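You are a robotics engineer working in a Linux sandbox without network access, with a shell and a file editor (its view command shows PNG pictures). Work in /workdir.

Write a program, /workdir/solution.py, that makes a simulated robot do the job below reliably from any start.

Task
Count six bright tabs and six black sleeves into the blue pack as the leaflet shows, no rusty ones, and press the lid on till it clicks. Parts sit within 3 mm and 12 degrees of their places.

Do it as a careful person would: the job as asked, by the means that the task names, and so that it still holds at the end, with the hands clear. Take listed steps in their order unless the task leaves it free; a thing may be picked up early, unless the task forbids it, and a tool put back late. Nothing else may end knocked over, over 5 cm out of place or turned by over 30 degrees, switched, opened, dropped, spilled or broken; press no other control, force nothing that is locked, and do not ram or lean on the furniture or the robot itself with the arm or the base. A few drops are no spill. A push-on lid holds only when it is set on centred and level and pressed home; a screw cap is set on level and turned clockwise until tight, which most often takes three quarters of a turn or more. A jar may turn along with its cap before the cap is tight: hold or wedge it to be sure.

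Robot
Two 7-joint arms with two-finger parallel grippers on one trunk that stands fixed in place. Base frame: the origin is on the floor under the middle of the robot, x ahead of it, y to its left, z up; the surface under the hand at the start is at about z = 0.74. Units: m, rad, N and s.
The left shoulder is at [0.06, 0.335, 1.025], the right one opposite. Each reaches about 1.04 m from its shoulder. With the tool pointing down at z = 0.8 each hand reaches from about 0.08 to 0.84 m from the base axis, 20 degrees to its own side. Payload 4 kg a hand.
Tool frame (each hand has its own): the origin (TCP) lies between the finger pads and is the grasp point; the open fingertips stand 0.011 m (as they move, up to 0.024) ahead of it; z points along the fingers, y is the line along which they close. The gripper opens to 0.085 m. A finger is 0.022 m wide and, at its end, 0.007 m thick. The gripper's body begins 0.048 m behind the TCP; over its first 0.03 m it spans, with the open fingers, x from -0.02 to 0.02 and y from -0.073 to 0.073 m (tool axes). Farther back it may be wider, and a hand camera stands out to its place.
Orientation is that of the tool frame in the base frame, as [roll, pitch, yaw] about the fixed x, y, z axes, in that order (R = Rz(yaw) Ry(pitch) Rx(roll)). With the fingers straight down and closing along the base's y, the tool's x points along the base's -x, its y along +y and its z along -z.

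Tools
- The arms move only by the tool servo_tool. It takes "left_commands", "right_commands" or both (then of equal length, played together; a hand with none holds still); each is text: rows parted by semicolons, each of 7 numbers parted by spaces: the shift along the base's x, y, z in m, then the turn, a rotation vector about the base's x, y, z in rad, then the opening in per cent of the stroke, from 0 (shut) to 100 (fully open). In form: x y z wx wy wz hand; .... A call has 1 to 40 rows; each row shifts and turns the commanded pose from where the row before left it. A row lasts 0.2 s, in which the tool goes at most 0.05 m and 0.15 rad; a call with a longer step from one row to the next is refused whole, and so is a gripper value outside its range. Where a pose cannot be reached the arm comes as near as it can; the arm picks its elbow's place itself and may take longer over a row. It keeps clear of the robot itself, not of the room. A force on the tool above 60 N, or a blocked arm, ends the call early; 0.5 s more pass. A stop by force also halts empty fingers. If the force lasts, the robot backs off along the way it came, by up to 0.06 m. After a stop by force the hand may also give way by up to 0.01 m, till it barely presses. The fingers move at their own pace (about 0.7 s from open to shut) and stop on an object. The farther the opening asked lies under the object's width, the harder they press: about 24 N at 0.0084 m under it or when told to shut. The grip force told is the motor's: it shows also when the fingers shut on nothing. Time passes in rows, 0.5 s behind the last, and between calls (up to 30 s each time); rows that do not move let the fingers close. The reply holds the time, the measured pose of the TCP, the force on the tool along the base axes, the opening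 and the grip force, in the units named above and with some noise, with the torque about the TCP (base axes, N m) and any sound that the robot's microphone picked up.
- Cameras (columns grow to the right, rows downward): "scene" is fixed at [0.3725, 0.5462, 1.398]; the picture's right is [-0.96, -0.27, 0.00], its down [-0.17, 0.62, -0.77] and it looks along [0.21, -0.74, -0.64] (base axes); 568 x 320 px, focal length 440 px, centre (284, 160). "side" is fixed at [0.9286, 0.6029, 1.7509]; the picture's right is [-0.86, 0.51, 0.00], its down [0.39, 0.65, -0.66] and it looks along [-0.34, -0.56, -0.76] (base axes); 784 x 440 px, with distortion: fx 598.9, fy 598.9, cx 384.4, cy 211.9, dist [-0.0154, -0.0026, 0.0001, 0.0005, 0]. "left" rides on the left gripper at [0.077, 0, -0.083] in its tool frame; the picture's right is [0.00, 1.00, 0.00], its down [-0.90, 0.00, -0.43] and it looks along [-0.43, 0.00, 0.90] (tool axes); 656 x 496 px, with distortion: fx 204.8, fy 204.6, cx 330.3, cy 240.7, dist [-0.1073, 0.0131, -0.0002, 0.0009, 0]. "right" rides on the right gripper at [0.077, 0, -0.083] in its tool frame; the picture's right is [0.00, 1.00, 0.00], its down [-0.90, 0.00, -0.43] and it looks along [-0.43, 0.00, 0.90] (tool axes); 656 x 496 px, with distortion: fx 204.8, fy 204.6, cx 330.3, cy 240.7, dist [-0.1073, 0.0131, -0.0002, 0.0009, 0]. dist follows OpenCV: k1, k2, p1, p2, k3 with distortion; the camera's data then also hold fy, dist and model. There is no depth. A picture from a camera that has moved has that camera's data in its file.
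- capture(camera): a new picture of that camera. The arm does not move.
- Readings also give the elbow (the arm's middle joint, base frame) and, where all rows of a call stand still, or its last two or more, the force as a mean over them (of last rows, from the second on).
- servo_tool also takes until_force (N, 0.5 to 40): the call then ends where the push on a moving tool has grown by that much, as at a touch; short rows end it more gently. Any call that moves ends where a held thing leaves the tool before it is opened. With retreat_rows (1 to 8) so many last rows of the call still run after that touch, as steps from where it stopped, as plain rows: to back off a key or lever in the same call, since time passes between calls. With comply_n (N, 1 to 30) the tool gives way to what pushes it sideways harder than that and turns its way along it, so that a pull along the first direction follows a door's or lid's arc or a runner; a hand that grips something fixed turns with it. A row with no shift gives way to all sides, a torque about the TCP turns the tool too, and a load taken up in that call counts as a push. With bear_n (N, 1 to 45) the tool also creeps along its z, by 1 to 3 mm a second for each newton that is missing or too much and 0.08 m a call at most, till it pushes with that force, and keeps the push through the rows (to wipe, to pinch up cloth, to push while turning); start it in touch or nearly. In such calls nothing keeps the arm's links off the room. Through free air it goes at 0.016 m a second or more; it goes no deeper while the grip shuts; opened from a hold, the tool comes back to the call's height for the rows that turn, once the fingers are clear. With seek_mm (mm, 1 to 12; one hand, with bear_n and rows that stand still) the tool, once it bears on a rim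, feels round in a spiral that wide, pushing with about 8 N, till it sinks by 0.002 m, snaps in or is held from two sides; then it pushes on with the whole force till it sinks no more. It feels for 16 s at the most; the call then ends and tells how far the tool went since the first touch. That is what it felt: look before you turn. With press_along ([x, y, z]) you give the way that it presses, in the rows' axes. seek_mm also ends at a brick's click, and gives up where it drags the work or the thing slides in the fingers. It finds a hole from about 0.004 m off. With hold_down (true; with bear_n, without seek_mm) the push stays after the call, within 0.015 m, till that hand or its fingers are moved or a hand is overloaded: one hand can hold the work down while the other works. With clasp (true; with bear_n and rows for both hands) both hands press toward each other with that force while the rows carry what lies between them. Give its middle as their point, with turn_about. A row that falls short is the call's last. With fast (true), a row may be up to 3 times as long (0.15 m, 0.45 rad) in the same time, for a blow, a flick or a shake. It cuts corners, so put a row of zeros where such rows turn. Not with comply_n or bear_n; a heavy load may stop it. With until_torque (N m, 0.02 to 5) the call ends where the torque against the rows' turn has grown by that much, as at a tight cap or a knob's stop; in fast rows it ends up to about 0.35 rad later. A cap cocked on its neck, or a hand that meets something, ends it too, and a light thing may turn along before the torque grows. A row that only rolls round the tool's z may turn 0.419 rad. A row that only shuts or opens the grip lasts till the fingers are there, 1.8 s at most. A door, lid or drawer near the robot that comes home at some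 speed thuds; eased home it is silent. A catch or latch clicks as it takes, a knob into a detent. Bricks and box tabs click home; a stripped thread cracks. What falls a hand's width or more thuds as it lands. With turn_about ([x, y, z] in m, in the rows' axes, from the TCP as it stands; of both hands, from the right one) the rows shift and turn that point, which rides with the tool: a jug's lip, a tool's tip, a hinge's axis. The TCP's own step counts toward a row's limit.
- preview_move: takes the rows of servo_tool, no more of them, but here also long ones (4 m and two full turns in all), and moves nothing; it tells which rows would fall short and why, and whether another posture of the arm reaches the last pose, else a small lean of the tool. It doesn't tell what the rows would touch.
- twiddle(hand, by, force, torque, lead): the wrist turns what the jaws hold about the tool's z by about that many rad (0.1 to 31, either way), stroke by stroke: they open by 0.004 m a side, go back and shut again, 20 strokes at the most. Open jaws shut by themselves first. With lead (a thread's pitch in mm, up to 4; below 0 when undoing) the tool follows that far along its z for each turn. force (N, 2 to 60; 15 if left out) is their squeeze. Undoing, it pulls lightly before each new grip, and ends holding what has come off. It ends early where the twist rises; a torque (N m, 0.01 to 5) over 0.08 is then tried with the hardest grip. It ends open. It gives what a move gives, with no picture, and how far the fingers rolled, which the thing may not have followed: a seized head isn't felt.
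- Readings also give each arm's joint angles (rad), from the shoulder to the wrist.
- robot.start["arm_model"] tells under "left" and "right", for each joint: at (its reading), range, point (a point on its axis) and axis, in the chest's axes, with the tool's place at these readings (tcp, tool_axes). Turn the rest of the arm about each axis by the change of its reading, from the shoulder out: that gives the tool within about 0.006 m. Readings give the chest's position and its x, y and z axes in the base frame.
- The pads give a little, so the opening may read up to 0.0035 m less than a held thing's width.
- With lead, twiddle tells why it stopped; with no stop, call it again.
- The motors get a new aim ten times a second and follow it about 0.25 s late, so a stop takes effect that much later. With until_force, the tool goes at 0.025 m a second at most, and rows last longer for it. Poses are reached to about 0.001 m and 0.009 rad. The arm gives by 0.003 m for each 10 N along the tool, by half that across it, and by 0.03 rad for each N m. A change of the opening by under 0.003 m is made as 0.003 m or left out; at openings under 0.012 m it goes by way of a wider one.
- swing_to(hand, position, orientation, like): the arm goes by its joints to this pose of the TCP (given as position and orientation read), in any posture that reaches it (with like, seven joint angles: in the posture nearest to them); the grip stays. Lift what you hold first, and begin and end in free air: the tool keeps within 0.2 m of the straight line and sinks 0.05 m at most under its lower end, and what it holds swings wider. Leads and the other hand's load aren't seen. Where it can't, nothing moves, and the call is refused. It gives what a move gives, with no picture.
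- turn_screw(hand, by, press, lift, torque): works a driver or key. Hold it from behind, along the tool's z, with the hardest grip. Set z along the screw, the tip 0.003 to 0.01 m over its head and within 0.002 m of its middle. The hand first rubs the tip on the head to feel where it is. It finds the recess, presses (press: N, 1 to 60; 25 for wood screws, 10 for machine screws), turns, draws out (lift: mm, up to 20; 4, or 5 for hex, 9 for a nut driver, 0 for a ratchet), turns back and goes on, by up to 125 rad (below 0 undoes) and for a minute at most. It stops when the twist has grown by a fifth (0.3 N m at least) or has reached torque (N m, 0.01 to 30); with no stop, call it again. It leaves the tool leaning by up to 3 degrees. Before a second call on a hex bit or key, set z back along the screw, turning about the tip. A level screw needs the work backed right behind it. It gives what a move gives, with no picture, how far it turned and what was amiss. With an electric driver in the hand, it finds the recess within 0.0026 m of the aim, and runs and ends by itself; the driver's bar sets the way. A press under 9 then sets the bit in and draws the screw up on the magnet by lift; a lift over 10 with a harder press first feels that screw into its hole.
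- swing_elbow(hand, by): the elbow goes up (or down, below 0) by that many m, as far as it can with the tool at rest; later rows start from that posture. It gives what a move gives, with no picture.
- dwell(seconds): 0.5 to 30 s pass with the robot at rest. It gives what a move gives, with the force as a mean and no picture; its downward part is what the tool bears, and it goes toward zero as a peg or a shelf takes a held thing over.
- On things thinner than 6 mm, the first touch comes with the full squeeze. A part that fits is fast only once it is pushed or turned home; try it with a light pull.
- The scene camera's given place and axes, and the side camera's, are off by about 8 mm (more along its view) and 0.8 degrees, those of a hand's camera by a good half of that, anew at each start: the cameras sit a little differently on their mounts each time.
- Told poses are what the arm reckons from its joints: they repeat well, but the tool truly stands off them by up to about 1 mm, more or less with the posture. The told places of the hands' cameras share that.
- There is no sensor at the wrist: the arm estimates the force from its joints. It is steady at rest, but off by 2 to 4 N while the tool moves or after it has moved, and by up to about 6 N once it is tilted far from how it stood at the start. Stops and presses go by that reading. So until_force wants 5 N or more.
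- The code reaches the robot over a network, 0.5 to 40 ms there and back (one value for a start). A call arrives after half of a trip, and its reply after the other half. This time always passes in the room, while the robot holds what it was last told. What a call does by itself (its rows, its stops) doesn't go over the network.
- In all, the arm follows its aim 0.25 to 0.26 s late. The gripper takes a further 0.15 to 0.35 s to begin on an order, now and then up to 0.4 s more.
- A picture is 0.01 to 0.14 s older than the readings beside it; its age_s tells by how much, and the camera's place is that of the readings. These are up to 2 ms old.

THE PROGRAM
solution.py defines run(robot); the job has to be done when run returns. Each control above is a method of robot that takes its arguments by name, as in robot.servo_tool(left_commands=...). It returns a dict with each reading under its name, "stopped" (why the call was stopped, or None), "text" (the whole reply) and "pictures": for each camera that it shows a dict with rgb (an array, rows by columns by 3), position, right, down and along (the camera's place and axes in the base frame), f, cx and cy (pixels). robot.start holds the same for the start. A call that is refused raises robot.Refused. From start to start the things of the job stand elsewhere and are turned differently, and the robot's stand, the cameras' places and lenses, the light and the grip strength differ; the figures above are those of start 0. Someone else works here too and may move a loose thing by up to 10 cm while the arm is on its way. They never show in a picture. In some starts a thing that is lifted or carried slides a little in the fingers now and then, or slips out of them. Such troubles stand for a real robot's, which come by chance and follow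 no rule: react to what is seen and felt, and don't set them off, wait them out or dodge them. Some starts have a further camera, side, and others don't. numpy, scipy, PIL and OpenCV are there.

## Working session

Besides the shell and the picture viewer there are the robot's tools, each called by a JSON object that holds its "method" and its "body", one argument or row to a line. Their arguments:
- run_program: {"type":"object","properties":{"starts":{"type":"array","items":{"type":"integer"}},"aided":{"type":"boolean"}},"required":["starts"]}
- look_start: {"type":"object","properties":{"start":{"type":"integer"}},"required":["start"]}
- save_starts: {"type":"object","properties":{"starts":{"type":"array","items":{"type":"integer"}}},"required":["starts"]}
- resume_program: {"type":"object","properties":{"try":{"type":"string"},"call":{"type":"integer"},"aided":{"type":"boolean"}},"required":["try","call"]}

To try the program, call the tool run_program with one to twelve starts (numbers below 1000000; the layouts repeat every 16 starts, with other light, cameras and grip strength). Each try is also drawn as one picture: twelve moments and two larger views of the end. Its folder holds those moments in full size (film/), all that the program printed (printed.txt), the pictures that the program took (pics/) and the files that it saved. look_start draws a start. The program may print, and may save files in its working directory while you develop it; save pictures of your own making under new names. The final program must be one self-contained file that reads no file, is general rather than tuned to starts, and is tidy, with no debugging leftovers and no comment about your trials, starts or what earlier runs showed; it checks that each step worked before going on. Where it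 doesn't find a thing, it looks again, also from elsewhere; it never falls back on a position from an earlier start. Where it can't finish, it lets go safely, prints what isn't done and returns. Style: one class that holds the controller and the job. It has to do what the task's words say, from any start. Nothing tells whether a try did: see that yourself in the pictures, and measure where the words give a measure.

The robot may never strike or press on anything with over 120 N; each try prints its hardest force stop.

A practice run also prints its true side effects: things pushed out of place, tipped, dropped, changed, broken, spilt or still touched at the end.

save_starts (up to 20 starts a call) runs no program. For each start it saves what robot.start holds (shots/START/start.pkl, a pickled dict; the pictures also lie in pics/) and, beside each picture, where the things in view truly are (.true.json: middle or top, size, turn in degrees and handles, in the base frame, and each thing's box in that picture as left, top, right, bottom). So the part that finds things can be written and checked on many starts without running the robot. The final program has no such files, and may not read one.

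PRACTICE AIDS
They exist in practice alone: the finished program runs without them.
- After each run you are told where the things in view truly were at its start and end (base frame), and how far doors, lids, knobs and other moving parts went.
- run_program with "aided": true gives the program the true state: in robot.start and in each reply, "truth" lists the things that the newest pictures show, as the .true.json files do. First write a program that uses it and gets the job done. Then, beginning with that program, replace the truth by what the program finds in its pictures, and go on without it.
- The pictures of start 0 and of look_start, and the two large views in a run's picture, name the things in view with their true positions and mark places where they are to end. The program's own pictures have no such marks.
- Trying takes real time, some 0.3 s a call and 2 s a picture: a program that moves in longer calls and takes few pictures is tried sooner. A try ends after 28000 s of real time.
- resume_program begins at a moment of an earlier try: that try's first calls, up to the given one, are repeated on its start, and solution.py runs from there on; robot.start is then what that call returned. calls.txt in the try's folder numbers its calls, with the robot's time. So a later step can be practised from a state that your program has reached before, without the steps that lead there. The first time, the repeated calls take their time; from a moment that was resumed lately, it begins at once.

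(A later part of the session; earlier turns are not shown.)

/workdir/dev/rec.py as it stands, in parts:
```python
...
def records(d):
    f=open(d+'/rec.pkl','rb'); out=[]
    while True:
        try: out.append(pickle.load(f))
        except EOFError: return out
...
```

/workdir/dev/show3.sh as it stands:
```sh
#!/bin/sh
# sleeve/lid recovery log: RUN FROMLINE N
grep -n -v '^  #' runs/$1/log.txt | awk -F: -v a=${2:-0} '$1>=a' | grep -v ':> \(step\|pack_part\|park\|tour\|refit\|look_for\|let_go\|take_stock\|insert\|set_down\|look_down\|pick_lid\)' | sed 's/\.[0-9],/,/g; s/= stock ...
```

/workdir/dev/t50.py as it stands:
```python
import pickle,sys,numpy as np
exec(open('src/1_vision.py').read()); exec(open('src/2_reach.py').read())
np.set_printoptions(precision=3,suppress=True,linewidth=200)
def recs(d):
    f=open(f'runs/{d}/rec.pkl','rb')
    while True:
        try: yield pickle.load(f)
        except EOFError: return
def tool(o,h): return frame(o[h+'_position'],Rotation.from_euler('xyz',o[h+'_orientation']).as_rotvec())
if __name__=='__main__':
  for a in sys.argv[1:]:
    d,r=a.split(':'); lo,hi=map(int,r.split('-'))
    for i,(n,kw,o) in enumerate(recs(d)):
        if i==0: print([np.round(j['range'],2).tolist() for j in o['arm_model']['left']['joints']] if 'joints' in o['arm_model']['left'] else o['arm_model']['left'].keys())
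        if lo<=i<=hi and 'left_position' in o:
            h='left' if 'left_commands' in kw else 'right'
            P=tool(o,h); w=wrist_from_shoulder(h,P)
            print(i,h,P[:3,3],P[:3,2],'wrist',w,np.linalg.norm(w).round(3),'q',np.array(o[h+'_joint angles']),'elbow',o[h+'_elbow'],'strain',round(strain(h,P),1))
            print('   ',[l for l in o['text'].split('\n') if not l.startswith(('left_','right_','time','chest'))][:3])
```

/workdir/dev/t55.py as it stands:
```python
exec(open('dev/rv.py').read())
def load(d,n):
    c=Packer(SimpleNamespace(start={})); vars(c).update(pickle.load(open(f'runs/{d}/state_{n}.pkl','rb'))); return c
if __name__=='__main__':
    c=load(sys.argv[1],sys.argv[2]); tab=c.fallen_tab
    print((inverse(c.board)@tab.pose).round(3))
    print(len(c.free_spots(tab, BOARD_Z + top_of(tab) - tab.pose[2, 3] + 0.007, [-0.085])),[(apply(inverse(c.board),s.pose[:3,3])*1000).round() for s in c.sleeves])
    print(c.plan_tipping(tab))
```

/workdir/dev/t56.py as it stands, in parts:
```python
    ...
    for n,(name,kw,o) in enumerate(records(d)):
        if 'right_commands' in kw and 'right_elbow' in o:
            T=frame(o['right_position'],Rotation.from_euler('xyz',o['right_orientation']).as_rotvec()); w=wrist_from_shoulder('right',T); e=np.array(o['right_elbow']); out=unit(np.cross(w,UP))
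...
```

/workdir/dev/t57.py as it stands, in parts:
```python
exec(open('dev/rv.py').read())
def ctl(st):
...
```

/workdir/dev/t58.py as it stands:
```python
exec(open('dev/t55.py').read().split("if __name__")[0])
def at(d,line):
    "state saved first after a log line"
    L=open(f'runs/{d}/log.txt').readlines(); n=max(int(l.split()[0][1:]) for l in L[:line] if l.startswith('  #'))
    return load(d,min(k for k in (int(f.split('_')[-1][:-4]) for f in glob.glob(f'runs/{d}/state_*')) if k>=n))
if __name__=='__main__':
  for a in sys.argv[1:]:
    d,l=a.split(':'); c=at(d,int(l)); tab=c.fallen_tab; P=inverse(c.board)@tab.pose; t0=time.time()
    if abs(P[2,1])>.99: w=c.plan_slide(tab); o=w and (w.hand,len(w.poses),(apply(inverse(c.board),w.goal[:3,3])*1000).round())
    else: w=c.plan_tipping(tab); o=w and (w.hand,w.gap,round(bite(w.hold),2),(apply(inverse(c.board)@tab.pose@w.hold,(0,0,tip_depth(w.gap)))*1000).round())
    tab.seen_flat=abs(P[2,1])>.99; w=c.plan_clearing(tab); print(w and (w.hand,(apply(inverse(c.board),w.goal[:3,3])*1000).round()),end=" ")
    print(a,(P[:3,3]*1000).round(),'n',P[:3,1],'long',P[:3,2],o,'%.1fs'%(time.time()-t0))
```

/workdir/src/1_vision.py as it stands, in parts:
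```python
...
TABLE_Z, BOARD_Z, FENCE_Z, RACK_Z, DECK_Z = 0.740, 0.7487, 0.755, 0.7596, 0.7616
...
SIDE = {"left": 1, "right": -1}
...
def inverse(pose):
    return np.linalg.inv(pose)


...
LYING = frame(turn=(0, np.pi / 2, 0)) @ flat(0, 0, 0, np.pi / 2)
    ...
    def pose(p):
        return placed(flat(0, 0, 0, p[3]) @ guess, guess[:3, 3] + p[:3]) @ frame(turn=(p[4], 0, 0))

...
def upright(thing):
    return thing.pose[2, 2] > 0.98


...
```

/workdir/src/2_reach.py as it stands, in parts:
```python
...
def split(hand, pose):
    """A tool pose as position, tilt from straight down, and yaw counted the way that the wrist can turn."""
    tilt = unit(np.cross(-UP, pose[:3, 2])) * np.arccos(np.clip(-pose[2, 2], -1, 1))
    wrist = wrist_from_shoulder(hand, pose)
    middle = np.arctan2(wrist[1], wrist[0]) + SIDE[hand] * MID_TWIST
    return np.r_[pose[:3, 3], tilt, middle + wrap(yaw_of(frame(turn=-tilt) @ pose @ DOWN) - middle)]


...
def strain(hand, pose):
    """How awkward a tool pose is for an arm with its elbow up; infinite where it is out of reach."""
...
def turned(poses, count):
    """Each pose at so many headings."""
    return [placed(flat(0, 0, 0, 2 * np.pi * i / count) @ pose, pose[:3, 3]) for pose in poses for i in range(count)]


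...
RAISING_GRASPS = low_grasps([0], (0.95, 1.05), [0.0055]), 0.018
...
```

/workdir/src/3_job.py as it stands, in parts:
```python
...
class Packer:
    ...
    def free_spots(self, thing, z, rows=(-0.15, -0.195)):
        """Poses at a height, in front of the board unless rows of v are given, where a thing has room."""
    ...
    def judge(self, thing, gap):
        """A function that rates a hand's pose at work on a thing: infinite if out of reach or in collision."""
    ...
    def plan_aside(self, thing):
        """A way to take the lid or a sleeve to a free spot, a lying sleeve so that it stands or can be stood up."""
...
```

```bash
cd /workdir && python3 dev/t50.py 027_start4:333-334 027_start4:405-406 027_start2:352-355 | grep -v '^  \|dict_keys' | cut -c1-220; cat > dev/t60.py <<'E'
exec(open('dev/rv.py').read())
for n,(name,kw,o) in enumerate(records('runs/027_start4')):
    if n==0:
        m=o['arm_model']['right']
        for k,v in m.items(): print(k,np.round(np.array(v,float),3).tolist())
    if n==406: print(kw['right_commands'].replace(';','\n')); break
E
python3 dev/t60.py
```

```text
334 right [ 0.627 -0.178  0.838] [ 0.212  0.608 -0.765] wrist [ 0.501 -0.031  0.05 ] 0.505 q [-0.506  0.958 -0.744  1.634 -0.185  0.503  1.557] elbow [0.3548, -0.502, 1.2701] strain 0.9
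406 right [ 0.631 -0.182  0.831] [ 0.21   0.589 -0.78 ] wrist [ 0.506 -0.029  0.048] 0.509 q [-0.497  0.969 -0.749  1.613 -0.105  0.51   1.484] elbow [0.3589, -0.501, 1.2659] strain 0.9
352 right [ 0.418 -0.055  0.804] [-0.36   0.444 -0.821] wrist [0.469 0.142 0.034] 0.491 q [-0.127  0.949 -0.684  1.688 -0.047  0.834 -1.372] elbow [0.396, -0.3802, 1.2731] strain 0.3
353 right [ 0.418 -0.056  0.836] [-0.376  0.526 -0.763] wrist [0.474 0.117 0.047] 0.49 q [-0.316  1.051 -0.972  1.686  0.154  0.881 -0.436] elbow [0.402, -0.451, 1.238] strain 0.3
354 right [ 0.408 -0.092  0.869] [-0.325  0.427 -0.844] wrist [0.449 0.111 0.105] 0.474 q [-0.375  0.929 -1.051  1.745  0.262  0.946 -0.25 ] elbow [0.3672, -0.4599, 1.281] strain 0.2
355 right [ 0.402 -0.095  0.876] [-0.316  0.405 -0.858] wrist [0.44  0.115 0.117] 0.469 q [-0.367  0.878 -1.031  1.765  0.236  0.946 -0.145] elbow [0.3559, -0.4531, 1.298] strain 0.2
at [-0.416, 0.526, -1.077, 1.4, 0.459, 1.482, 2.5]
range [[-3.054, 3.054], [-2.199, 2.199], [-3.054, 3.054], [0.035, 2.531], [-3.054, 3.054], [-2.042, 2.042], [-3.054, 3.054]]
point [[0.06, -0.33, -0.128], [0.058, -0.335, 0.0], [0.152, -0.383, 0.182], [0.245, -0.421, 0.367], [0.408, -0.292, 0.351], [0.493, -0.229, 0.342], [0.493, -0.229, 0.175]]
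axis [[0.0, 0.0, 1.0], [0.404, 0.915, 0.0], [-0.459, 0.203, -0.865], [-0.505, 0.741, 0.442], [-0.798, -0.596, 0.087], [-0.598, 0.801, 0.0], [-0.001, -0.001, 1.0]]
slides [0.0, 0.0, 0.0, 0.0, 0.0, 0.0, 0.0]
tcp [0.493, -0.229, 0.033]
tool_axes [[-1.0, 0.001, -0.001], [0.001, 1.0, 0.001], [0.001, 0.001, -1.0]]
-0.021235 0.006429 -0.000836 0.113319 -0.032538 -0.020822 38.823529
-0.021235 0.006429 -0.000836 0.114051 -0.030098 -0.020489 38.823529
-0.021235 0.006429 -0.000836 0.114764 -0.027712 -0.019857 38.823529
-0.021235 0.006429 -0.000836 0.115448 -0.025413 -0.018934 38.823529
-0.021235 0.006429 -0.000836 0.116093 -0.023234 -0.017734 38.823529
-0.021235 0.006429 -0.000836 0.116690 -0.021204 -0.016272 38.823529
-0.021235 0.006429 -0.000836 0.117232 -0.019352 -0.014569 38.823529
-0.021235 0.006429 -0.000836 0.117710 -0.017705 -0.012649 38.823529
0.000000 0.000000 -0.029272 0.000000 -0.000000 0.000000 38.823529
0.000000 0.000000 0.000000 0.000000 0.000000 0.000000 38.823529
```

```bash
cd /workdir && for s in 1 0; do echo "== $s"; sh dev/show3.sh 027_start$s $(grep -n 'dropped on' runs/027_start$s/log.txt | sed -n 3p | cut -d: -f1) 16 150; done; cat > dev/t61.py <<'E'
exec(open('dev/t58.py').read().split("if __name__=='__main__':\n  for a")[0])
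c=at('027_start14',590)
for s in c.sleeves: print((inverse(c.board)@s.pose)[:3,3],upright(s),s.awkward)
s=[s for s in c.sleeves if s.pose[2,3]<.746][0]
holds,gap=RAISING_GRASPS; e=c.judge(s,gap)
print([(h,round(e(h,s.pose@k),1),round(strain(h,s.pose@k),1)) for h in SIDE for k in holds])
sp=c.free_spots(s,TABLE_Z+.004); print([(inverse(c.board)@p)[:2,3] for p in sp])
for p in sp: print([round(min(e(h,q@LYING@k) for h in SIDE for k in holds),1).__float__() for q in turned([p],12)])
w=c.plan_aside(s); print((inverse(c.board)@w.goal@inverse(LYING)).round(2))
E
python3 dev/t61.py; cat dev/exp7.py | head -30
```

```text
== 1

594:!! step dropped on purpose
640:S 111111 lid (-8,7,767,y3 s0.72)
647:!! step the lid isn't where it was
691:S 111111 lid (-6,7,767,y3 s0.77)
700:!! step the lid isn't where it was
743:S 111111 lid (-6,7,767,y3 s0.76)
750:!! step the lid isn't where it was
793:S 111111 lid (-6,7,767,y3 s0.78)
800:!! step the lid isn't where it was
843:S 111111 lid (-6,7,767,y3 s0.75)
852:> pick left cost3.8 lean18/14 (-4,7,760,y3 s0.75) [-0.2]
861:= lid (-4,7,760,y3 s0.75) (-5,9,774,y2,t12) [-6.1]
877:> pick left cost0.5 lean0/0 (49,-174,756,y-0 s0.75) [0.2]
885:= lid (49,-174,756,y-0 s0.75) (49,-173,756,y-1,t0) [4.7]
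895:> press_lid left [2.4] [2.2]
== 0

661:!! step dropped on purpose
711:S 111111 lid (-3,-24,771,y-2 s0.37)
718:!! step the lid isn't where it was
766:S 111111 lid (-1,-28,769,y-1 s0.99)
769:> pick left cost1.5 lean0/0 (-0,-29,769,y0 s0.99) [0.7]
777:= lid (-0,-29,769,y0 s0.99) (-1,-30,769,y0,t0) [2.8]
786:> press_lid left [-0.6]
[-0.1  -0.2   0.74] False True
[-0.13 -0.07  0.76] False True
[('left', inf, np.float64(1.4)), ('left', inf, np.float64(1.7)), ('right', inf, inf), ('right', inf, inf)]
[array([-0.1, -0.2]), array([-0.05, -0.2 ]), array([ 0. , -0.2])]
[inf, inf, inf, inf, inf, inf, inf, inf, inf, inf, inf, inf]
[6.8, inf, inf, inf, inf, inf, inf, inf, inf, inf, inf, inf]
[7.1, 4.3, inf, inf, inf, inf, inf, inf, inf, inf, inf, inf]
[[-0.5  -0.87 -0.   -0.1 ]
 [ 0.87 -0.5  -0.   -0.2 ]
 [ 0.    0.    1.    0.74]
 [ 0.    0.    0.    1.  ]]


def run(robot):
    c = resumed(robot); h = 'right'; c.working = h; c.gap[h] = OPEN
    def true_tab(prev):
        c.look(h); t = min((t for t in c.robot.truth if 'bright' in t['name']), key=lambda t: np.linalg.norm(t['centre'] - prev[:3, 3]))
        P = flat(*t['centre'][:2], RACK_Z + .0005, np.radians(t['yaw'] + 90)) @ LYING
        return P
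    P = true_tab(c.fallen_tab.pose); home = apply(c.board, (.185, -.012, RACK_Z + .0005)); sgn = 1
    for mode, F, k, gap in [('pos', 0, 1, .012), ('pos', 1, 1, .012), ('pos', 1, 1, .016), ('pos', 2, 1, .016), ('bear', 2, 1, .012), ('bear', 4, 1, .012), ('bear', 4, 1, .016), ('slow', 2, 1, .012), ('slow', 2, 1, .016), ('pos', 2, 0, .013), ('pos', 2, 0, .013), ('pos', 2, 0, .006), ('pos', 2, 0, .006)]:
        holds = low_grasps([k * np.pi / 2, k * np.pi / 2 + np.pi], [0], [0], depth=-0.001); sgn = -sgn
        G = placed(flat(0, 0, 0, sgn * np.pi / 2) @ P, home + c.board[:3, 0] * .015 * sgn)
        hold = min(holds, key=lambda x: strain(h, P @ x) + strain(h, G @ x) + abs(split(h, P @ x)[6] - split(h, G @ x)[6]))
        poses = route(h, [P @ hold, placed(G, P[:3, 3]) @ hold, G @ hold], .005)
        c.approach(h, poses[0], gap); c.lower(h, poses[0], beyond=.002, step=.002)
        if mode == 'bear': c.play(h, [STILL] * 6 + rows_along(poses), bear_n=F)
        else:
            c.play(h, [np.r_[0, 0, -F / 1000, 0, 0, 0], STILL]); n = 3 if mode == 'slow' else 1
            if c.play(h, [r / n for r in rows_along(poses) for _ in range(n)], until_force=20): print('stopped')
        e = (c.tool(h) - poses[-1])[:3, 3] * 1000; f = c.state[h + '_force']
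        c.play(h, [np.r_[0, 0, .005, 0, 0, 0]] * 7); c.grip(h, .05); P = true_tab(G)
        print(mode, F, k, gap, 'tool err', e.round(1), 'F', f, 'tab err', ((P - G)[:2, 3] * 1000).round(1), 'yaw err %.0f' % (sgn * np.degrees(wrap(yaw_of(P @ inverse(G))))))
```

```bash
cd /workdir && wc -l src/*.py && cat src/3_job.py | head -420
```

```text
  670 src/1_vision.py
  163 src/2_reach.py
  724 src/3_job.py
 1557 total


# Stops for pictures over a hand's half of the board: distance from the middle, v, z and the wrist's twist.
SURVEY = [(0.0, -0.03, 0.9, 0.15), (0.0, 0.1, 0.9, 0.15), (0.2, 0.1, 0.9, 0.3), (0.2, -0.03, 0.9, 0.3),
          (0.21, -0.045, 0.82, 0.15), (0.135, -0.045, 0.82, 0.15), (0.035, -0.045, 0.82, 0.15)]
BACKWARD_LOOK = [(0.09, -0.03, 0.82, 3.6)]
WIDER_SURVEY = [(0.3, 0.1, 0.88, 1.0), (0.3, -0.05, 0.9, 4.6), (0.25, -0.2, 0.92, 2.4), (0.05, -0.15, 0.92, 3.0),
                (0.08, 0.08, 0.88, 1.8)]

# Offsets along and across the pack at which a part that catches is tried.
FEELING = np.array([(0, 0), (1, 0), (-1, 0), (0, 1), (0, -1), (2, 0), (-2, 0), (0, 2), (0, -2), (1, 1), (-1, -1),
                    (1, -1), (-1, 1), (3, 0), (-3, 0), (4, 0), (-4, 0)]) * 0.0015
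WORKING_ROOM = 0.07
MOST_STEPS, MOST_SETBACKS = 70, 16


class Packer:
    """The controller of both arms, and the job. A step that doesn't work out raises RuntimeError."""

    def __init__(self, robot):
        self.robot, self.state = robot, robot.start
        self.gap = dict.fromkeys(SIDE, OPEN)
        self.working = None    # the hand that is out over the table
        self.carrying = None   # the plan for the thing that it holds
        self.failed = []       # tool poses that didn't work out
        self.misses = []       # poses of things that the fingers didn't get
        self.sounds, self.random = "", np.random.default_rng(0)
        self.correction, self.camera = {}, {}
        self.board = self.pack = self.lid = self.fallen_tab = self.last_tab = self.first_stock = None
        self.tabs, self.sleeves = [], []
        self.slots, self.pockets = [False] * len(COLUMNS), [False] * len(COLUMNS)
        self.closed = False

    # Moving and sensing

    def tool(self, hand):
        return frame(self.state[hand + "_position"],
                     Rotation.from_euler("xyz", self.state[hand + "_orientation"]).as_rotvec())

    def fail(self, pose, trouble):
        """Gives up a step, noting the tool's pose so that another is preferred next time."""
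        self.failed.append(pose)
        raise RuntimeError(trouble)

    def missed(self, thing):
        return sum(distance(thing.pose, miss) < 0.006 for miss in self.misses)

    def play(self, hand, rows, **limits):
        """Plays rows of shifts and turns; tells why they were stopped, if they were."""
        for first in range(0, len(rows), 40):
            text = ";".join(" ".join(f"{value:.6f}" for value in (*row, 100 * self.gap[hand] / OPEN))
                            for row in rows[first:first + 40])
            self.state = self.robot.servo_tool(**{hand + "_commands": text}, **limits)
            self.sounds += str(self.state.get("heard", ""))
            if self.state["stopped"]:
                break
        return self.state["stopped"]

    def move(self, hand, *targets, step=0.035):
        """Goes through some poses, and makes sure of arriving at the last."""
        for _ in range(3):
            stopped = self.play(hand, rows_along(route(hand, [self.tool(hand), *targets], step)))
            if stopped and self.carrying and not self.holds(hand):
                raise RuntimeError("a part slipped from the fingers")
            if stopped:
                self.fail(targets[-1], f"the {hand} arm was stopped on its way")
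            miss = inverse(targets[-1]) @ self.tool(hand)
            if np.linalg.norm(miss[:3, 3]) < 0.003 and np.linalg.norm(turn_of(miss)) < 0.025:
                return
            targets = targets[-1:]
        self.fail(targets[-1], f"the {hand} arm fell short")

    def travel(self, hand, target):
        """Goes up, across above everything on the table, and down to a pose; the other arm makes room first."""
        if self.working not in (None, hand):
            self.park(self.working)
        self.working = hand
        level = max([DECK_Z + 0.018] + [top_of(thing) for thing in self.loose_things()]) + 0.05
        above = [raised(pose, max(level - pose[2, 3], 0)) for pose in (self.tool(hand), target)]
        boxes, fixed = hand_boxes(self.gap[hand]), fixtures(self.board)
        room = [clearance(pose, boxes, fixed) for pose in route(hand, above, 0.035)]
        if min(room) < min(room[0], room[-1], 0):
            above[1:1] = [placed(pose, np.array([0.55, SIDE[hand] * 0.15, 0.9])) for pose in above]
        self.move(hand, *above, target)

    def park(self, hand):
        """Brings an arm to rest in front of its shoulder, with its elbow up."""
        rest = flat(*REST * (1, SIDE[hand], 1), SIDE[hand] * np.pi / 2) @ DOWN
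        if self.working == hand:
            self.travel(hand, rest)
            self.working = None
        if np.abs(np.subtract(self.state[hand + "_joint angles"], ELBOW_UP)).max() > 0.5:
            self.state = self.robot.swing_to(hand=hand, position=rest[:3, 3].tolist(), like=ELBOW_UP,
                                             orientation=Rotation.from_matrix(rest[:3, :3]).as_euler("xyz").tolist())

    def line_up(self, hand, target):
        """Moves to a pose, then trims the fingertips' place by the arm's smallest steps."""
        self.move(hand, target, step=0.01)
        for _ in range(3):
            miss = np.round(apply(target, (0, 0, 0.035)) - apply(self.tool(hand), (0, 0, 0.035)), 3)[:2]
            if not miss.any():
                break
            self.play(hand, [np.r_[miss, np.zeros(4)], STILL])

    def lower(self, hand, target, beyond=0.0, step=0.0015):
        """Goes straight down to a pose's height, or beyond, till it touches; gives the height that is left."""
        depth = self.tool(hand)[2, 3] - target[2, 3] + beyond
        count = max(int(np.ceil(depth / step)), 1)
        self.play(hand, [(0, 0, -depth / count, 0, 0, 0)] * count + [STILL], until_force=6)
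        return self.tool(hand)[2, 3] - target[2, 3]

    def bear(self, hand, rows, force):
        self.play(hand, rows, bear_n=force, press_along=[0, 0, -1])

    def lift(self, hand, height):
        self.move(hand, raised(self.tool(hand), height), step=0.006)

    def grip(self, hand, gap):
        self.gap[hand] = gap
        self.play(hand, [STILL] * 3)

    def holds(self, hand):
        return self.state[hand + "_grasp_force"] > 3 and self.state[hand + "_finger_gap"] > 0.0004

    def look(self, hand):
        view = make_view(self.robot.capture(camera=hand)["pictures"][hand])
        view.mount = inverse(self.tool(hand)) @ view.told
        view.gap = self.state[hand + "_finger_gap"]
        return self.corrected(hand, view) if hand in self.correction else view

    def corrected(self, hand, view):
        view.pose = view.told @ self.correction[hand]
        hide_fingers(view, view.mount @ self.correction[hand], view.gap)
        return view

    def look_from(self, hand, pose, gap):
        self.gap[hand] = gap
        self.travel(hand, pose)
        return self.look(hand)

    def tour(self, hand, stops):
        side = SIDE[hand]
        poses = [self.board @ flat(-side * u, v, z, np.pi / 2 + side * twist) @ DOWN for u, v, z, twist in stops]
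        return [self.look_from(hand, within_reach(hand, pose), OPEN) for pose in poses]

    def look_round(self, pose, stops):
        """Views of a place by the nearer hand, from stops given by height and the wrist's twist."""
        hand = "left" if pose[1, 3] > 0 else "right"
        u, v, _ = np.minimum(apply(inverse(self.board), pose[:3, 3]), (0.33, 0.1, 1))
        return self.tour(hand, [(-SIDE[hand] * u, v, *stop) for stop in stops])

    def look_down_on(self, thing, preferred):
        """A close view from right above a thing, with the preferred hand if it can; None if neither can."""
        effort, options = self.judge(None, OPEN), []
        for hand, yaw, lean, z in product(SIDE, ALL_ROUND, (-0.2, -0.33), (0.797, 0.812)):
            pose = aimed((0, 0, z), yaw, lean, gap=OPEN)
            pose[:2, 3] += (thing.pose[:3, 3] - apply(pose, self.camera[hand]))[:2]
            options.append((effort(hand, pose) + 2 * (hand != preferred) + 100 * z, hand, pose))
        cost, hand, pose = min(options, key=lambda option: option[0])
        return self.look_from(hand, pose, OPEN) if cost < np.inf else None

    # Finding things

    def find_board(self):
        """Finds the board roughly in the first pictures, else from above with each hand."""
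        spots = [spot_board(make_view(picture)) for picture in self.robot.start["pictures"].values()]
        score, self.board = max(spots, key=lambda spot: spot[0])
        for hand in ("right", "left"):
            self.park(hand)
        for hand, x in product(SIDE, (0.45, 0.6)):
            if score < 0.6:
                above = flat(x, SIDE[hand] * 0.15, 1.0, SIDE[hand] * 0.3) @ DOWN
                spots.append(spot_board(self.look_from(hand, above, OPEN)))
                score, self.board = max(spots, key=lambda spot: spot[0])
        score, self.board = spot_board(self.tour("left", SURVEY[:1])[0])
        if score < 0.4:
            raise RuntimeError("the work board wasn't found")

    def calibrate_camera(self, hand):
        """Finds how a hand's camera sits and where exactly the board is; gives the views taken for that."""
        views = []
        for stops in (SURVEY + BACKWARD_LOOK, WIDER_SURVEY):
            views += self.tour(hand, stops)
            mount = frame(np.mean([view.mount[:3, 3] for view in views], axis=0),
                          np.mean([turn_of(view.mount) for view in views], axis=0))
            result = calibrate(views, mount, views[0].gap)
            if result:
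                self.correction[hand], self.board = result
                self.camera[hand] = (mount @ self.correction[hand])[:3, 3]
                self.pack = self.board @ flat(0, PACK_V)
                return [self.corrected(hand, view) for view in views]
        raise RuntimeError(f"the {hand} camera doesn't make out the work board")

    def take_stock(self):
        """Looks over the whole work place, and again from elsewhere while something is missing."""
        if not self.correction:
            self.find_board()
        hands, views = sorted(SIDE, key=lambda hand: hand != self.working), []
        for hand in hands:
            views += self.tour(hand, SURVEY) if hand in self.correction else self.calibrate_camera(hand)
        views = registered(views, self.board)
        self.count(views)
        self.lid, sleeves = None, self.sleeves
        for hand in (*reversed(hands), None):
            self.look_for_lid(views)
            found = [self.lid, self.list_sleeves(views, sleeves), self.list_tabs(views)]
            if all(found) or not hand:
                break
            views += registered(self.tour(hand, WIDER_SURVEY), self.board)
        if not self.first_stock:
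            self.first_stock = SimpleNamespace(views=views, things=deepcopy(self.loose_things()))

    def count(self, views):
        """Strikes from the tally the packed parts that some views show to be missing."""
        if not self.filled():
            for column in range(len(COLUMNS)):
                self.slots[column] &= shows_tab(views, self.seat(column, SLOT_V, TAB_HALF)) is not False
                self.pockets[column] &= shows_sleeve(views, self.seat(column, POCKET_V, SLEEVE_HALF)) is not False

    def list_tabs(self, views):
        """Finds the tabs that aren't packed, doubting those that the fingers missed; tells whether there are enough.

        A lost tab that doesn't show is sought where the last one was picked up.
        """
        self.tabs, self.fallen_tab = [tab for tab in find_tabs(views, self.board) if self.missed(tab) < 2], None
        missing = self.slots.count(False) - sum(not tab.rusty for tab in self.tabs)
        if missing <= 0 or not self.last_tab:
            return missing <= 0
        empty = [self.seat(column, SLOT_V, TAB_HALF) for column, full in enumerate(self.slots) if not full]
        seats = [seat for seat in empty if shows_tab(views, seat)]
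        fallen = find_fallen_tabs(views, self.first_stock, self.board, self.loose_things(), seats)
        fallen.append(SimpleNamespace(pose=self.last_tab.pose, half=TAB_HALF, share=0.25))
        likeliest = max(fallen, key=lambda tab: tab.share / (1 + self.missed(tab) ** 2))
        if any(likeliest.pose is seat for seat in seats):
            self.slots[self.column_of(likeliest.pose)] = True
            return self.list_tabs(views)
        self.fallen_tab, likeliest.seen_flat = likeliest, False
        return likeliest.share > 0.3

    def list_sleeves(self, views, earlier):
        """Finds the sleeves that aren't packed; tells whether there are enough."""
        self.sleeves = []
        for sleeve in find_sleeves([without_things(view, self.packed_things()) for view in views], self.board):
            column = self.column_of(sleeve.pose)
            if upright(sleeve) and distance(sleeve.pose, self.seat(column, POCKET_V, SLEEVE_HALF)) < 0.003:
                self.pockets[column] = True
                continue
            self.sleeves.append(sleeve)
            sleeve.awkward = not upright(sleeve)
            same = [other for other in earlier if not upright(other) and distance(other.pose, sleeve.pose) < 0.11]
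            if same and not upright(sleeve):
                sleeve.pose = facing(sleeve.pose, same[0].pose[:3, 2])
        return len(self.sleeves) >= self.pockets.count(False)

    def look_for_lid(self, views):
        """Looks closely at the places where the lid may be, till it is found; adds to the views."""
        for guess in guess_lid(views, self.board) + [self.lid_seat()]:
            if not self.lid:
                close = self.look_round(guess, [(0.86, 0.4), (0.84, 1.6)])
                self.lid = find_lid(close, guess, self.board)
                views += registered(close, self.board)

    def find_pack(self, view):
        """Corrects the pack's pose, which has some play in its nest, from a close view."""
        seen = sight(without_things(view, self.packed_things()), self.pack, PACK_EDGES)
        if seen is None:
            self.fail(self.tool(self.working), "the pack isn't seen in its nest")
        self.pack = raised(seen, -seen[2, 3])

    def refit(self, sleeve, view):
        """Corrects a sleeve's place from a close view; gives the sleeve as that view alone shows it."""
        if upright(sleeve):
            seen = fit_standing([view], self.board, sleeve.pose[:3, 3])
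        else:
            seen = fit_lying([view], sleeve.pose)
        if seen.share < 0.5 or distance(seen.pose, sleeve.pose) > 0.009:
            self.fail(self.tool(self.working), "a sleeve isn't where it was")
        position = np.r_[seen.pose[:2, 3], sleeve.pose[2, 3]]
        sleeve.pose = placed(sleeve.pose if upright(sleeve) else seen.pose, position)
        return seen

    # Planning

    def filled(self):
        return all(self.slots + self.pockets)

    def seat(self, column, v, half):
        return self.pack @ flat(COLUMNS[column], v, PACK_SEAT_Z + half[2])

    def lid_seat(self):
        return self.pack @ flat(0, 0, LID_SEAT_Z + LID_HALF[2])

    def lid_is_on(self):
        return distance(self.lid.pose, self.lid_seat()) < 0.005

    def column_of(self, pose):
        return np.argmin(np.abs(np.subtract(COLUMNS, (inverse(self.pack) @ pose)[0, 3])))

    def next_seat(self, thing, row, v):
        """The empty place of a row for a thing, both ways round: on the thing's side, from the middle outward."""
        side = np.sign((inverse(self.pack) @ thing.pose)[0, 3])
        empty = sorted(np.flatnonzero(np.logical_not(row)), key=lambda i: (COLUMNS[i] * side < 0, abs(COLUMNS[i])))
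        seats = [self.seat(column, v, thing.half) for column in empty]
        free = [seat for seat in seats if clearance(seat, own_box(thing), self.loose_things(but=thing)) > 0]
        return turned(free[:1], 2)

    def packed_things(self):
        return [SimpleNamespace(pose=self.seat(column, v, half), half=half)
                for row, v, half in ((self.slots, SLOT_V, TAB_HALF), (self.pockets, POCKET_V, SLEEVE_HALF))
                for column in np.flatnonzero(row)]

    def loose_things(self, but=None):
        things = *self.packed_things(), *self.tabs, *self.sleeves, self.lid, self.fallen_tab
        return [thing for thing in things if thing and thing is not but]

    def free_spots(self, thing, z, rows=(-0.15, -0.195)):
        """Poses at a height, in front of the board unless rows of v are given, where a thing has room."""
        spots = [self.board @ flat(u, v, z) for u in np.arange(-4, 5) * 0.05 for v in rows]
        for other in self.loose_things(but=thing):
            room = WORKING_ROOM if other is self.fallen_tab else 0.03
            spots = [spot for spot in spots if clearance(spot, own_box(thing), [other]) > room]
        return [spot for spot in spots
                if all(strain(hand, spot @ aimed((0, 0, 0), -np.pi / 2)) < np.inf for hand in SIDE)]

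    def judge(self, thing, gap):
        """A function that rates a hand's pose at work on a thing: infinite if out of reach or in collision."""
        boxes, fixed, loose = hand_boxes(gap), fixtures(self.board), self.loose_things(but=thing)

        def effort(hand, pose):
            awkward = strain(hand, pose)
            if awkward == np.inf or clearance(pose, boxes, fixed) < 0.0005:
                return np.inf
            room = clearance(pose, boxes, loose)
            lean = np.linalg.norm(pose[:2, 2]) + 2 * abs(pose[2, 1])
            failures = sum(distance(pose, other) < 0.05 and np.abs(pose - other).max() < 0.14 for other in self.failed)
            if room < 0.0015 or failures > 2:
                return np.inf
            return awkward + 3 * lean + 5 * np.exp(-room / 0.003) + failures ** 2

        return effort

    def plan(self, thing, ways_to_hold, goals):
        """The easiest hand and hold for taking a thing to one of some goals; None if there is no way."""
        holds, gap = ways_to_hold
        effort, best = self.judge(thing, gap), None
        picks = [(effort(hand, thing.pose @ hold) + 0.2 * (hand != self.working)
                  + np.linalg.norm(apply(hold, (0, 0, tip_depth(gap)))) / thing.half.max(), hand, hold)
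                 for hand in SIDE for hold in holds]
        for first, hand, hold in sorted(picks, key=lambda pick: pick[0]):
            if first >= (best.first + 0.5 if best else np.inf):
                break
            for goal in goals:
                turn = abs(split(hand, goal @ hold)[6] - split(hand, thing.pose @ hold)[6])
                cost = first + effort(hand, goal @ hold) + 0.15 * turn
                if cost < (best.cost if best else np.inf):
                    best = SimpleNamespace(thing=thing, hand=hand, hold=hold, gap=gap, goal=goal,
                                           first=first, cost=cost)
        return best

    def easiest(self, ways):
        return min(filter(None, ways), key=lambda way: way.cost + 2 * (way.hand != self.working), default=None)

    def plan_aside(self, thing):
        """A way to take the lid or a sleeve to a free spot, a lying sleeve so that it stands or can be stood up."""
        if thing is self.lid:
            spots = self.free_spots(thing, TABLE_Z + LID_HALF[2], (-0.175, -0.22))
            return self.plan(thing, ANY_LID_GRASPS, turned(spots, 2))
        standing = turned(self.free_spots(thing, TABLE_Z + SLEEVE_HALF[2]), 12)
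        way = self.plan(thing, STANDING_GRASPS if upright(thing) else RAISING_GRASPS, standing)
        if way or upright(thing):
            return way
        holds, gap = RAISING_GRASPS
        effort = self.judge(thing, gap)
        lying = sorted((spot @ LYING for spot in turned(self.free_spots(thing, TABLE_Z + SLEEVE_HALF[1]), 12)),
                       key=lambda spot: min(effort(hand, spot @ hold) for hand in SIDE for hold in holds))[:12]
        return self.plan(thing, LYING_GRASPS, lying) or self.plan(thing, WIDE_GRASPS, lying)

    def plan_tipping(self, tab):
        """A way to pinch a tab that stands on edge or leans, and to tip it over near the board's front edge."""
        closing = tab.pose[:3, 1 if abs(tab.pose[2, 1]) < 0.75 else 0]
        level = inverse(tab.pose) @ flat(*tab.pose[:3, 3], np.arctan2(-closing[0], closing[1]))
        holds = [level @ hold for hold in grasps(np.arange(-4, 6) * 0.0015, [0], shifts=np.arange(-3, 4) * 0.004)]
        spots = self.free_spots(tab, BOARD_Z + top_of(tab) - tab.pose[2, 3] + 0.007, [-0.085])
        tipped = [spot @ flat(0, 0, 0, np.pi / 2) @ frame(turn=(roll, 0, 0)) @ inverse(level)
                  for spot in turned(spots, 2) for roll in (-0.35, 0.35)]
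        ways = (self.plan(tab, ([hold for hold in holds if bite(hold) > share], 0.018), tipped)
                for share in (0.55, 0.3, 0.1))
        return next(filter(None, ways), None)

    def handy_overhangs(self, tab):
        """The poses over an edge from which a flat tab could be packed, with their costs, the easiest first."""
        holds, gap = OVERHANG_GRASPS
        effort, seats = self.judge(tab, gap), self.next_seat(tab, self.slots, SLOT_V)
        packing = [(hand, hold, min((effort(hand, seat @ hold) for seat in seats), default=np.inf))
                   for hand in SIDE for hold in holds[::2]]
        rated = [(min(effort(hand, goal @ hold) + cost for hand, hold, cost in packing) + 30 * distance(goal, tab.pose)
                  + abs(yaw_of(goal @ inverse(tab.pose))), goal) for goal in overhangs(self.board, tab)]
        return sorted((pair for pair in rated if pair[0] < np.inf), key=lambda pair: pair[0])

    def plan_slide(self, tab):
        """A way to slide a flat tab to an edge, by a point where it is turned; None if no sampled one is free.

        The fingers turn farther than the tab has to, since it slips under them.
        """
        holds, gap = SLIDING_HOLDS
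        effort, things = self.judge(tab, gap), fixtures(self.board) + self.loose_things(but=tab)

        def free(hand, hold, pose):
            lying = pose @ inverse(hold)
            return (floor_height(apply(inverse(self.board) @ lying, 0.002 * CORNERS)).min() > lying[2, 3] - 0.001
                    and clearance(lying, own_box(tab), things) > -0.0015 and effort(hand, pose) < np.inf)

        starts = [(hand, hold) for hand in SIDE for hold in holds if effort(hand, tab.pose @ hold) < np.inf]
        ends, random, ways = self.handy_overhangs(tab), self.random, []
        for _ in range(4000 if starts and ends else 0):
            hand, hold = starts[random.integers(len(starts))]
            cost, goal = ends[int(len(ends) * random.random() ** 3)]
            turning = tab.pose[:3, 3] + self.board[:3, :2] @ random.normal(0, (0.03, 0.1)) * random.random() ** 2
            swung = flat(0, 0, 0, np.clip(1.4 * yaw_of(goal @ inverse(tab.pose)), -3, 3)) @ tab.pose
            stops = turning, apply(goal, (0, 0, -0.004)), goal[:3, 3]
```

```bash
cd /workdir && cat src/2_reach.py
```

```text
def aimed(tips, yaw, lean=0.0, roll=0.0, gap=0.01):
    """The tool's pose with its fingertips at a point; at yaw 0 the camera is on the side of -x.

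    The fingers lean toward the camera's side by lean, and about the tool's x by roll.
    """
    attitude = frame(turn=(0, lean, 0)) @ frame(turn=(roll, 0, 0))
    return flat(*tips, yaw) @ attitude @ DOWN @ frame((0, 0, -tip_depth(gap)))


def wrist_from_shoulder(hand, pose):
    return apply(pose, (0, 0, -HAND_LENGTH)) - SHOULDER * (1, SIDE[hand], 1)


def split(hand, pose):
    """A tool pose as position, tilt from straight down, and yaw counted the way that the wrist can turn."""
    tilt = unit(np.cross(-UP, pose[:3, 2])) * np.arccos(np.clip(-pose[2, 2], -1, 1))
    wrist = wrist_from_shoulder(hand, pose)
    middle = np.arctan2(wrist[1], wrist[0]) + SIDE[hand] * MID_TWIST
    return np.r_[pose[:3, 3], tilt, middle + wrap(yaw_of(frame(turn=-tilt) @ pose @ DOWN) - middle)]


def route(hand, corners, step):
    """Poses from the first of some corners through the others, no more than a row apart."""
    poses = [corners[0]]
    for start, end in zip(corners, corners[1:]):
        first, last = split(hand, start), split(hand, end)
        way = last - first
        count = np.ceil(max(np.linalg.norm(way[:3]) / step, (np.linalg.norm(way[3:6]) + abs(way[6])) / 0.14))
        for p in np.linspace(first, last, int(count) + 1)[1:]:
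            poses.append(frame(p[:3], p[3:6]) @ flat(0, 0, 0, p[6]) @ DOWN)
    return poses


def rows_along(poses):
    """The shifts and turns that lead from each pose to the next, and a last row to come to rest."""
    return [np.r_[(b - a)[:3, 3], turn_of(b @ inverse(a))] for a, b in zip(poses, poses[1:])] + [STILL]


def strain(hand, pose):
    """How awkward a tool pose is for an arm with its elbow up; infinite where it is out of reach."""
    wrist = wrist_from_shoulder(hand, pose)
    reach, inward = np.linalg.norm(wrist), -SIDE[hand] * wrist[1]
    from_other_hand = np.hypot(wrist[0] + SHOULDER[0] - REST[0], inward - SHOULDER[1] - REST[1])
    if not 0.3 < reach < 0.72 or wrist[0] < max(0.12, inward / 2) or from_other_hand < 0.18:
        return np.inf
    elbow_axis = unit(np.cross(UP, wrist))
    dip = np.arccos((FOREARM ** 2 + reach ** 2 - UPPER_ARM ** 2) / (2 * FOREARM * reach))
    forearm = apply(frame(turn=elbow_axis * dip), wrist / reach)
    wrist_axis, bend = unit(np.cross(forearm, pose[:3, 2])), np.arccos(forearm @ pose[:3, 2])
    if wrist_axis @ elbow_axis < -0.1:
        wrist_axis, bend = -wrist_axis, -bend
    twist = wrap(SIDE[hand] * np.arctan2(-wrist_axis @ pose[:3, 0], wrist_axis @ pose[:3, 1]) - MID_TWIST)
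    if not -1.3 < bend < 1.85 or abs(twist) > 2.7:
        return np.inf
    wrist_strain = ((bend - 1.1) / 0.75) ** 4 if bend > 0.35 else 4 - 2 * wrist_axis @ elbow_axis
    return (reach / 0.72) ** 12 + (twist / 2.5) ** 4 + wrist_strain + 1 - wrist_axis @ elbow_axis


def within_reach(hand, pose):
    """The pose with the fingers leaning away from the shoulder as far as it takes to reach it."""
    outward = unit(np.cross(-UP, wrist_from_shoulder(hand, pose)))
    poses = [frame(pose[:3, 3], outward * lean) @ frame(turn=turn_of(pose)) for lean in np.arange(0, 0.8, 0.03)]
    return next((p for p in poses if np.linalg.norm(wrist_from_shoulder(hand, p)) < 0.712), poses[-1])


def hand_boxes(gap):
    """The middles and half sizes of boxes round the fingers, the gripper and its camera, in the tool's frame.

    Between the fingers, nothing else may stand where they are to close on a small part.
    """
    tip = tip_depth(gap)
    boxes = [((0, 0, -0.068), (0.02, 0.073, 0.02)), ((0, 0, -0.21), (0.048, 0.048, 0.13)),
             ((0.07, 0, -0.1), (0.033, 0.025, 0.026))]
    if gap < 0.04:
        boxes.append(((0, 0, tip - 0.019), (0.01, gap / 2, 0.018)))
    for s in (-1, 1):
        boxes += [((0, s * (gap / 2 + 0.004), tip - 0.019), (0.011, 0.004, 0.019)),
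                  ((0, s * (gap / 2 + 0.011), tip - 0.025), (0.011, 0.004, 0.015)),
                  ((0, s * (gap / 2 + 0.018), tip - 0.055), (0.018, 0.018, 0.017))]
    return np.moveaxis(np.array(boxes), 1, 0)


def own_box(thing):
    return np.zeros((1, 3)), thing.half[None]


def top_of(thing):
    return thing.pose[2, 3] + np.abs(thing.pose[2, :3]) @ thing.half


def clearance(pose, boxes, things):
    """The narrowest gap between some boxes that ride with a pose and any of the things."""
    if not things:
        return np.inf
    middles, halves = boxes
    local, sizes = inverse(pose) @ np.array([t.pose for t in things]), np.array([t.half for t in things])
    axes, apart = local[:, :3, :3], local[:, :3, 3] - middles[:, None]
    along_own = np.abs(apart) - halves[:, None] - np.einsum("mij,mj->mi", np.abs(axes), sizes)
    along_theirs = np.abs(np.einsum("nmi,mij->nmj", apart, axes)) - np.einsum("ni,mij->nmj", halves, np.abs(axes))
    return np.maximum(along_own.max(axis=-1), (along_theirs - sizes).max(axis=-1)).min()


def fixtures(board):
    """Boxes for the table, the board and its fittings, the leaflet and the wall, higher up with room for the elbow."""
    blocks = TOPS + [((0, 0), (1, 1), TABLE_Z), ((WALL_U + 0.1, 0), (0.12, 1), 2)]
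    boxes = [(flat(*middle), (*half, top)) for middle, half, top in blocks] + [
        (frame((0, LEAFLET_V, TABLE_Z), (-0.58, 0, 0)) @ frame((0, 0.02, 0.16)), (0.25, 0.02, 0.17)),
        (flat(WALL_U + 0.1, 0, 1.4), (0.165, 1, 0.5))]
    return [SimpleNamespace(pose=board @ pose, half=half) for pose, half in boxes]


def grasps(heights, leans, yaws=(0, np.pi), shifts=(0,), rolls=(0,), gap=0.01):
    """Tool poses about an upright thing's middle, with the lowest corner of the pads at the given heights."""
    return [flat(0, 0, 0, yaw) @ aimed((shift, 0, height + PAD_HALF * abs(np.sin(lean))), 0, lean, roll, gap)
            for height, lean, yaw, shift, roll in product(heights, leans, yaws, shifts, rolls)]


def low_grasps(yaws, leans, shifts, rolls=(0,), depth=0.003):
    """Tool poses in a lying thing's frame, with the lowest corner of the pads at a depth under its middle."""
    return [inverse(LYING) @ flat(0, 0, 0, yaw) @ aimed((shift, 0, 0.017 * abs(roll) - depth), 0, lean, roll)
            @ frame((np.sign(lean) * PAD_HALF, 0, 0))
            for yaw, lean, shift, roll in product(yaws, leans, shifts, rolls)
            if lean == 0 or shift * np.sign(lean) > -0.008]


def bite(hold):
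    """The share of a tab that lies between the pads in a hold."""
    points = apply(inverse(hold), TAB_FACE)
    return np.mean((np.abs(points[:, 0]) < PAD_HALF) & (points[:, 2] < tip_depth(0.01) - 0.001))


def turned(poses, count):
    """Each pose at so many headings."""
    return [placed(flat(0, 0, 0, 2 * np.pi * i / count) @ pose, pose[:3, 3]) for pose in poses for i in range(count)]


def overhangs(board, tab):
    """Poses round the top on which a tab lies, in which its window's end stands out over the edge."""
    place = apply(inverse(board), tab.pose[:3, 3])
    return [board @ flat(*point, np.arctan2(*(outside - point)[1::-1])) @ flat(-0.0025, 0, TAB_HALF[1]) @ LYING
            for centre, half, z in TOPS if within(place, centre, half) and z == floor_height(place)
            for point, _, outside in rectangle(centre, z, half, [round(side / 0.002) for side in half])]


# Ways to take hold of things: the tool's poses in the thing's frame, and the opening with which it comes.
ALL_ROUND = np.arange(24) * np.pi / 12
TAB_GRASPS = grasps([0.001, 0.006], np.arange(-5, 6) * 0.1), 0.008
OVERHANG_GRASPS = (low_grasps([0], [1.0], (0.0095, 0.011), depth=0.005)
                   + low_grasps([np.pi], [-0.57], (-0.0162, -0.0177), depth=0.007)), 0.016
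SLIDING_HOLDS = [frame((across, 0, along)) @ hold for across in (0, -0.005, 0.005) for along in (0, -0.008, 0.008)
                 for hold in low_grasps(ALL_ROUND[::6], [0], [0], depth=-0.001)], 0.005
SLEEVE_GRASPS = (grasps([0.0025, 0.0045], [0], shifts=(0, -0.005, 0.005))
                 + grasps([0.002], [-0.2, -0.1, 0.1, 0.2])), 0.015
STANDING_GRASPS = (grasps([-0.005, 0.0, 0.004], [0], ALL_ROUND, (0, -0.006, 0.006))
                   + grasps([-0.007, -0.001, 0.003], np.arange(-5, 0) * 0.15, ALL_ROUND)), 0.018
RAISING_GRASPS = low_grasps([0], (0.95, 1.05), [0.0055]), 0.018
LYING_GRASPS = low_grasps((0, np.pi), np.arange(-5, 3) * 0.15, np.arange(-2, 3) * 0.005, (0, -0.1, 0.1)), 0.018
WIDE_GRASPS = low_grasps(ALL_ROUND, np.arange(-3, 1) * 0.2, np.arange(-2, 3) * 0.005), 0.032
LID_GRASPS = grasps([-0.004], np.arange(-2, 3) * 0.1, gap=2 * LID_HALF[1]), 0.072
ANY_LID_GRASPS = grasps([-0.002, 0.004], np.arange(-4, 5) * 0.12, shifts=(0, -0.025, 0.025),
                        rolls=np.arange(-3, 4) * 0.08, gap=2 * LID_HALF[1]), 0.072
```

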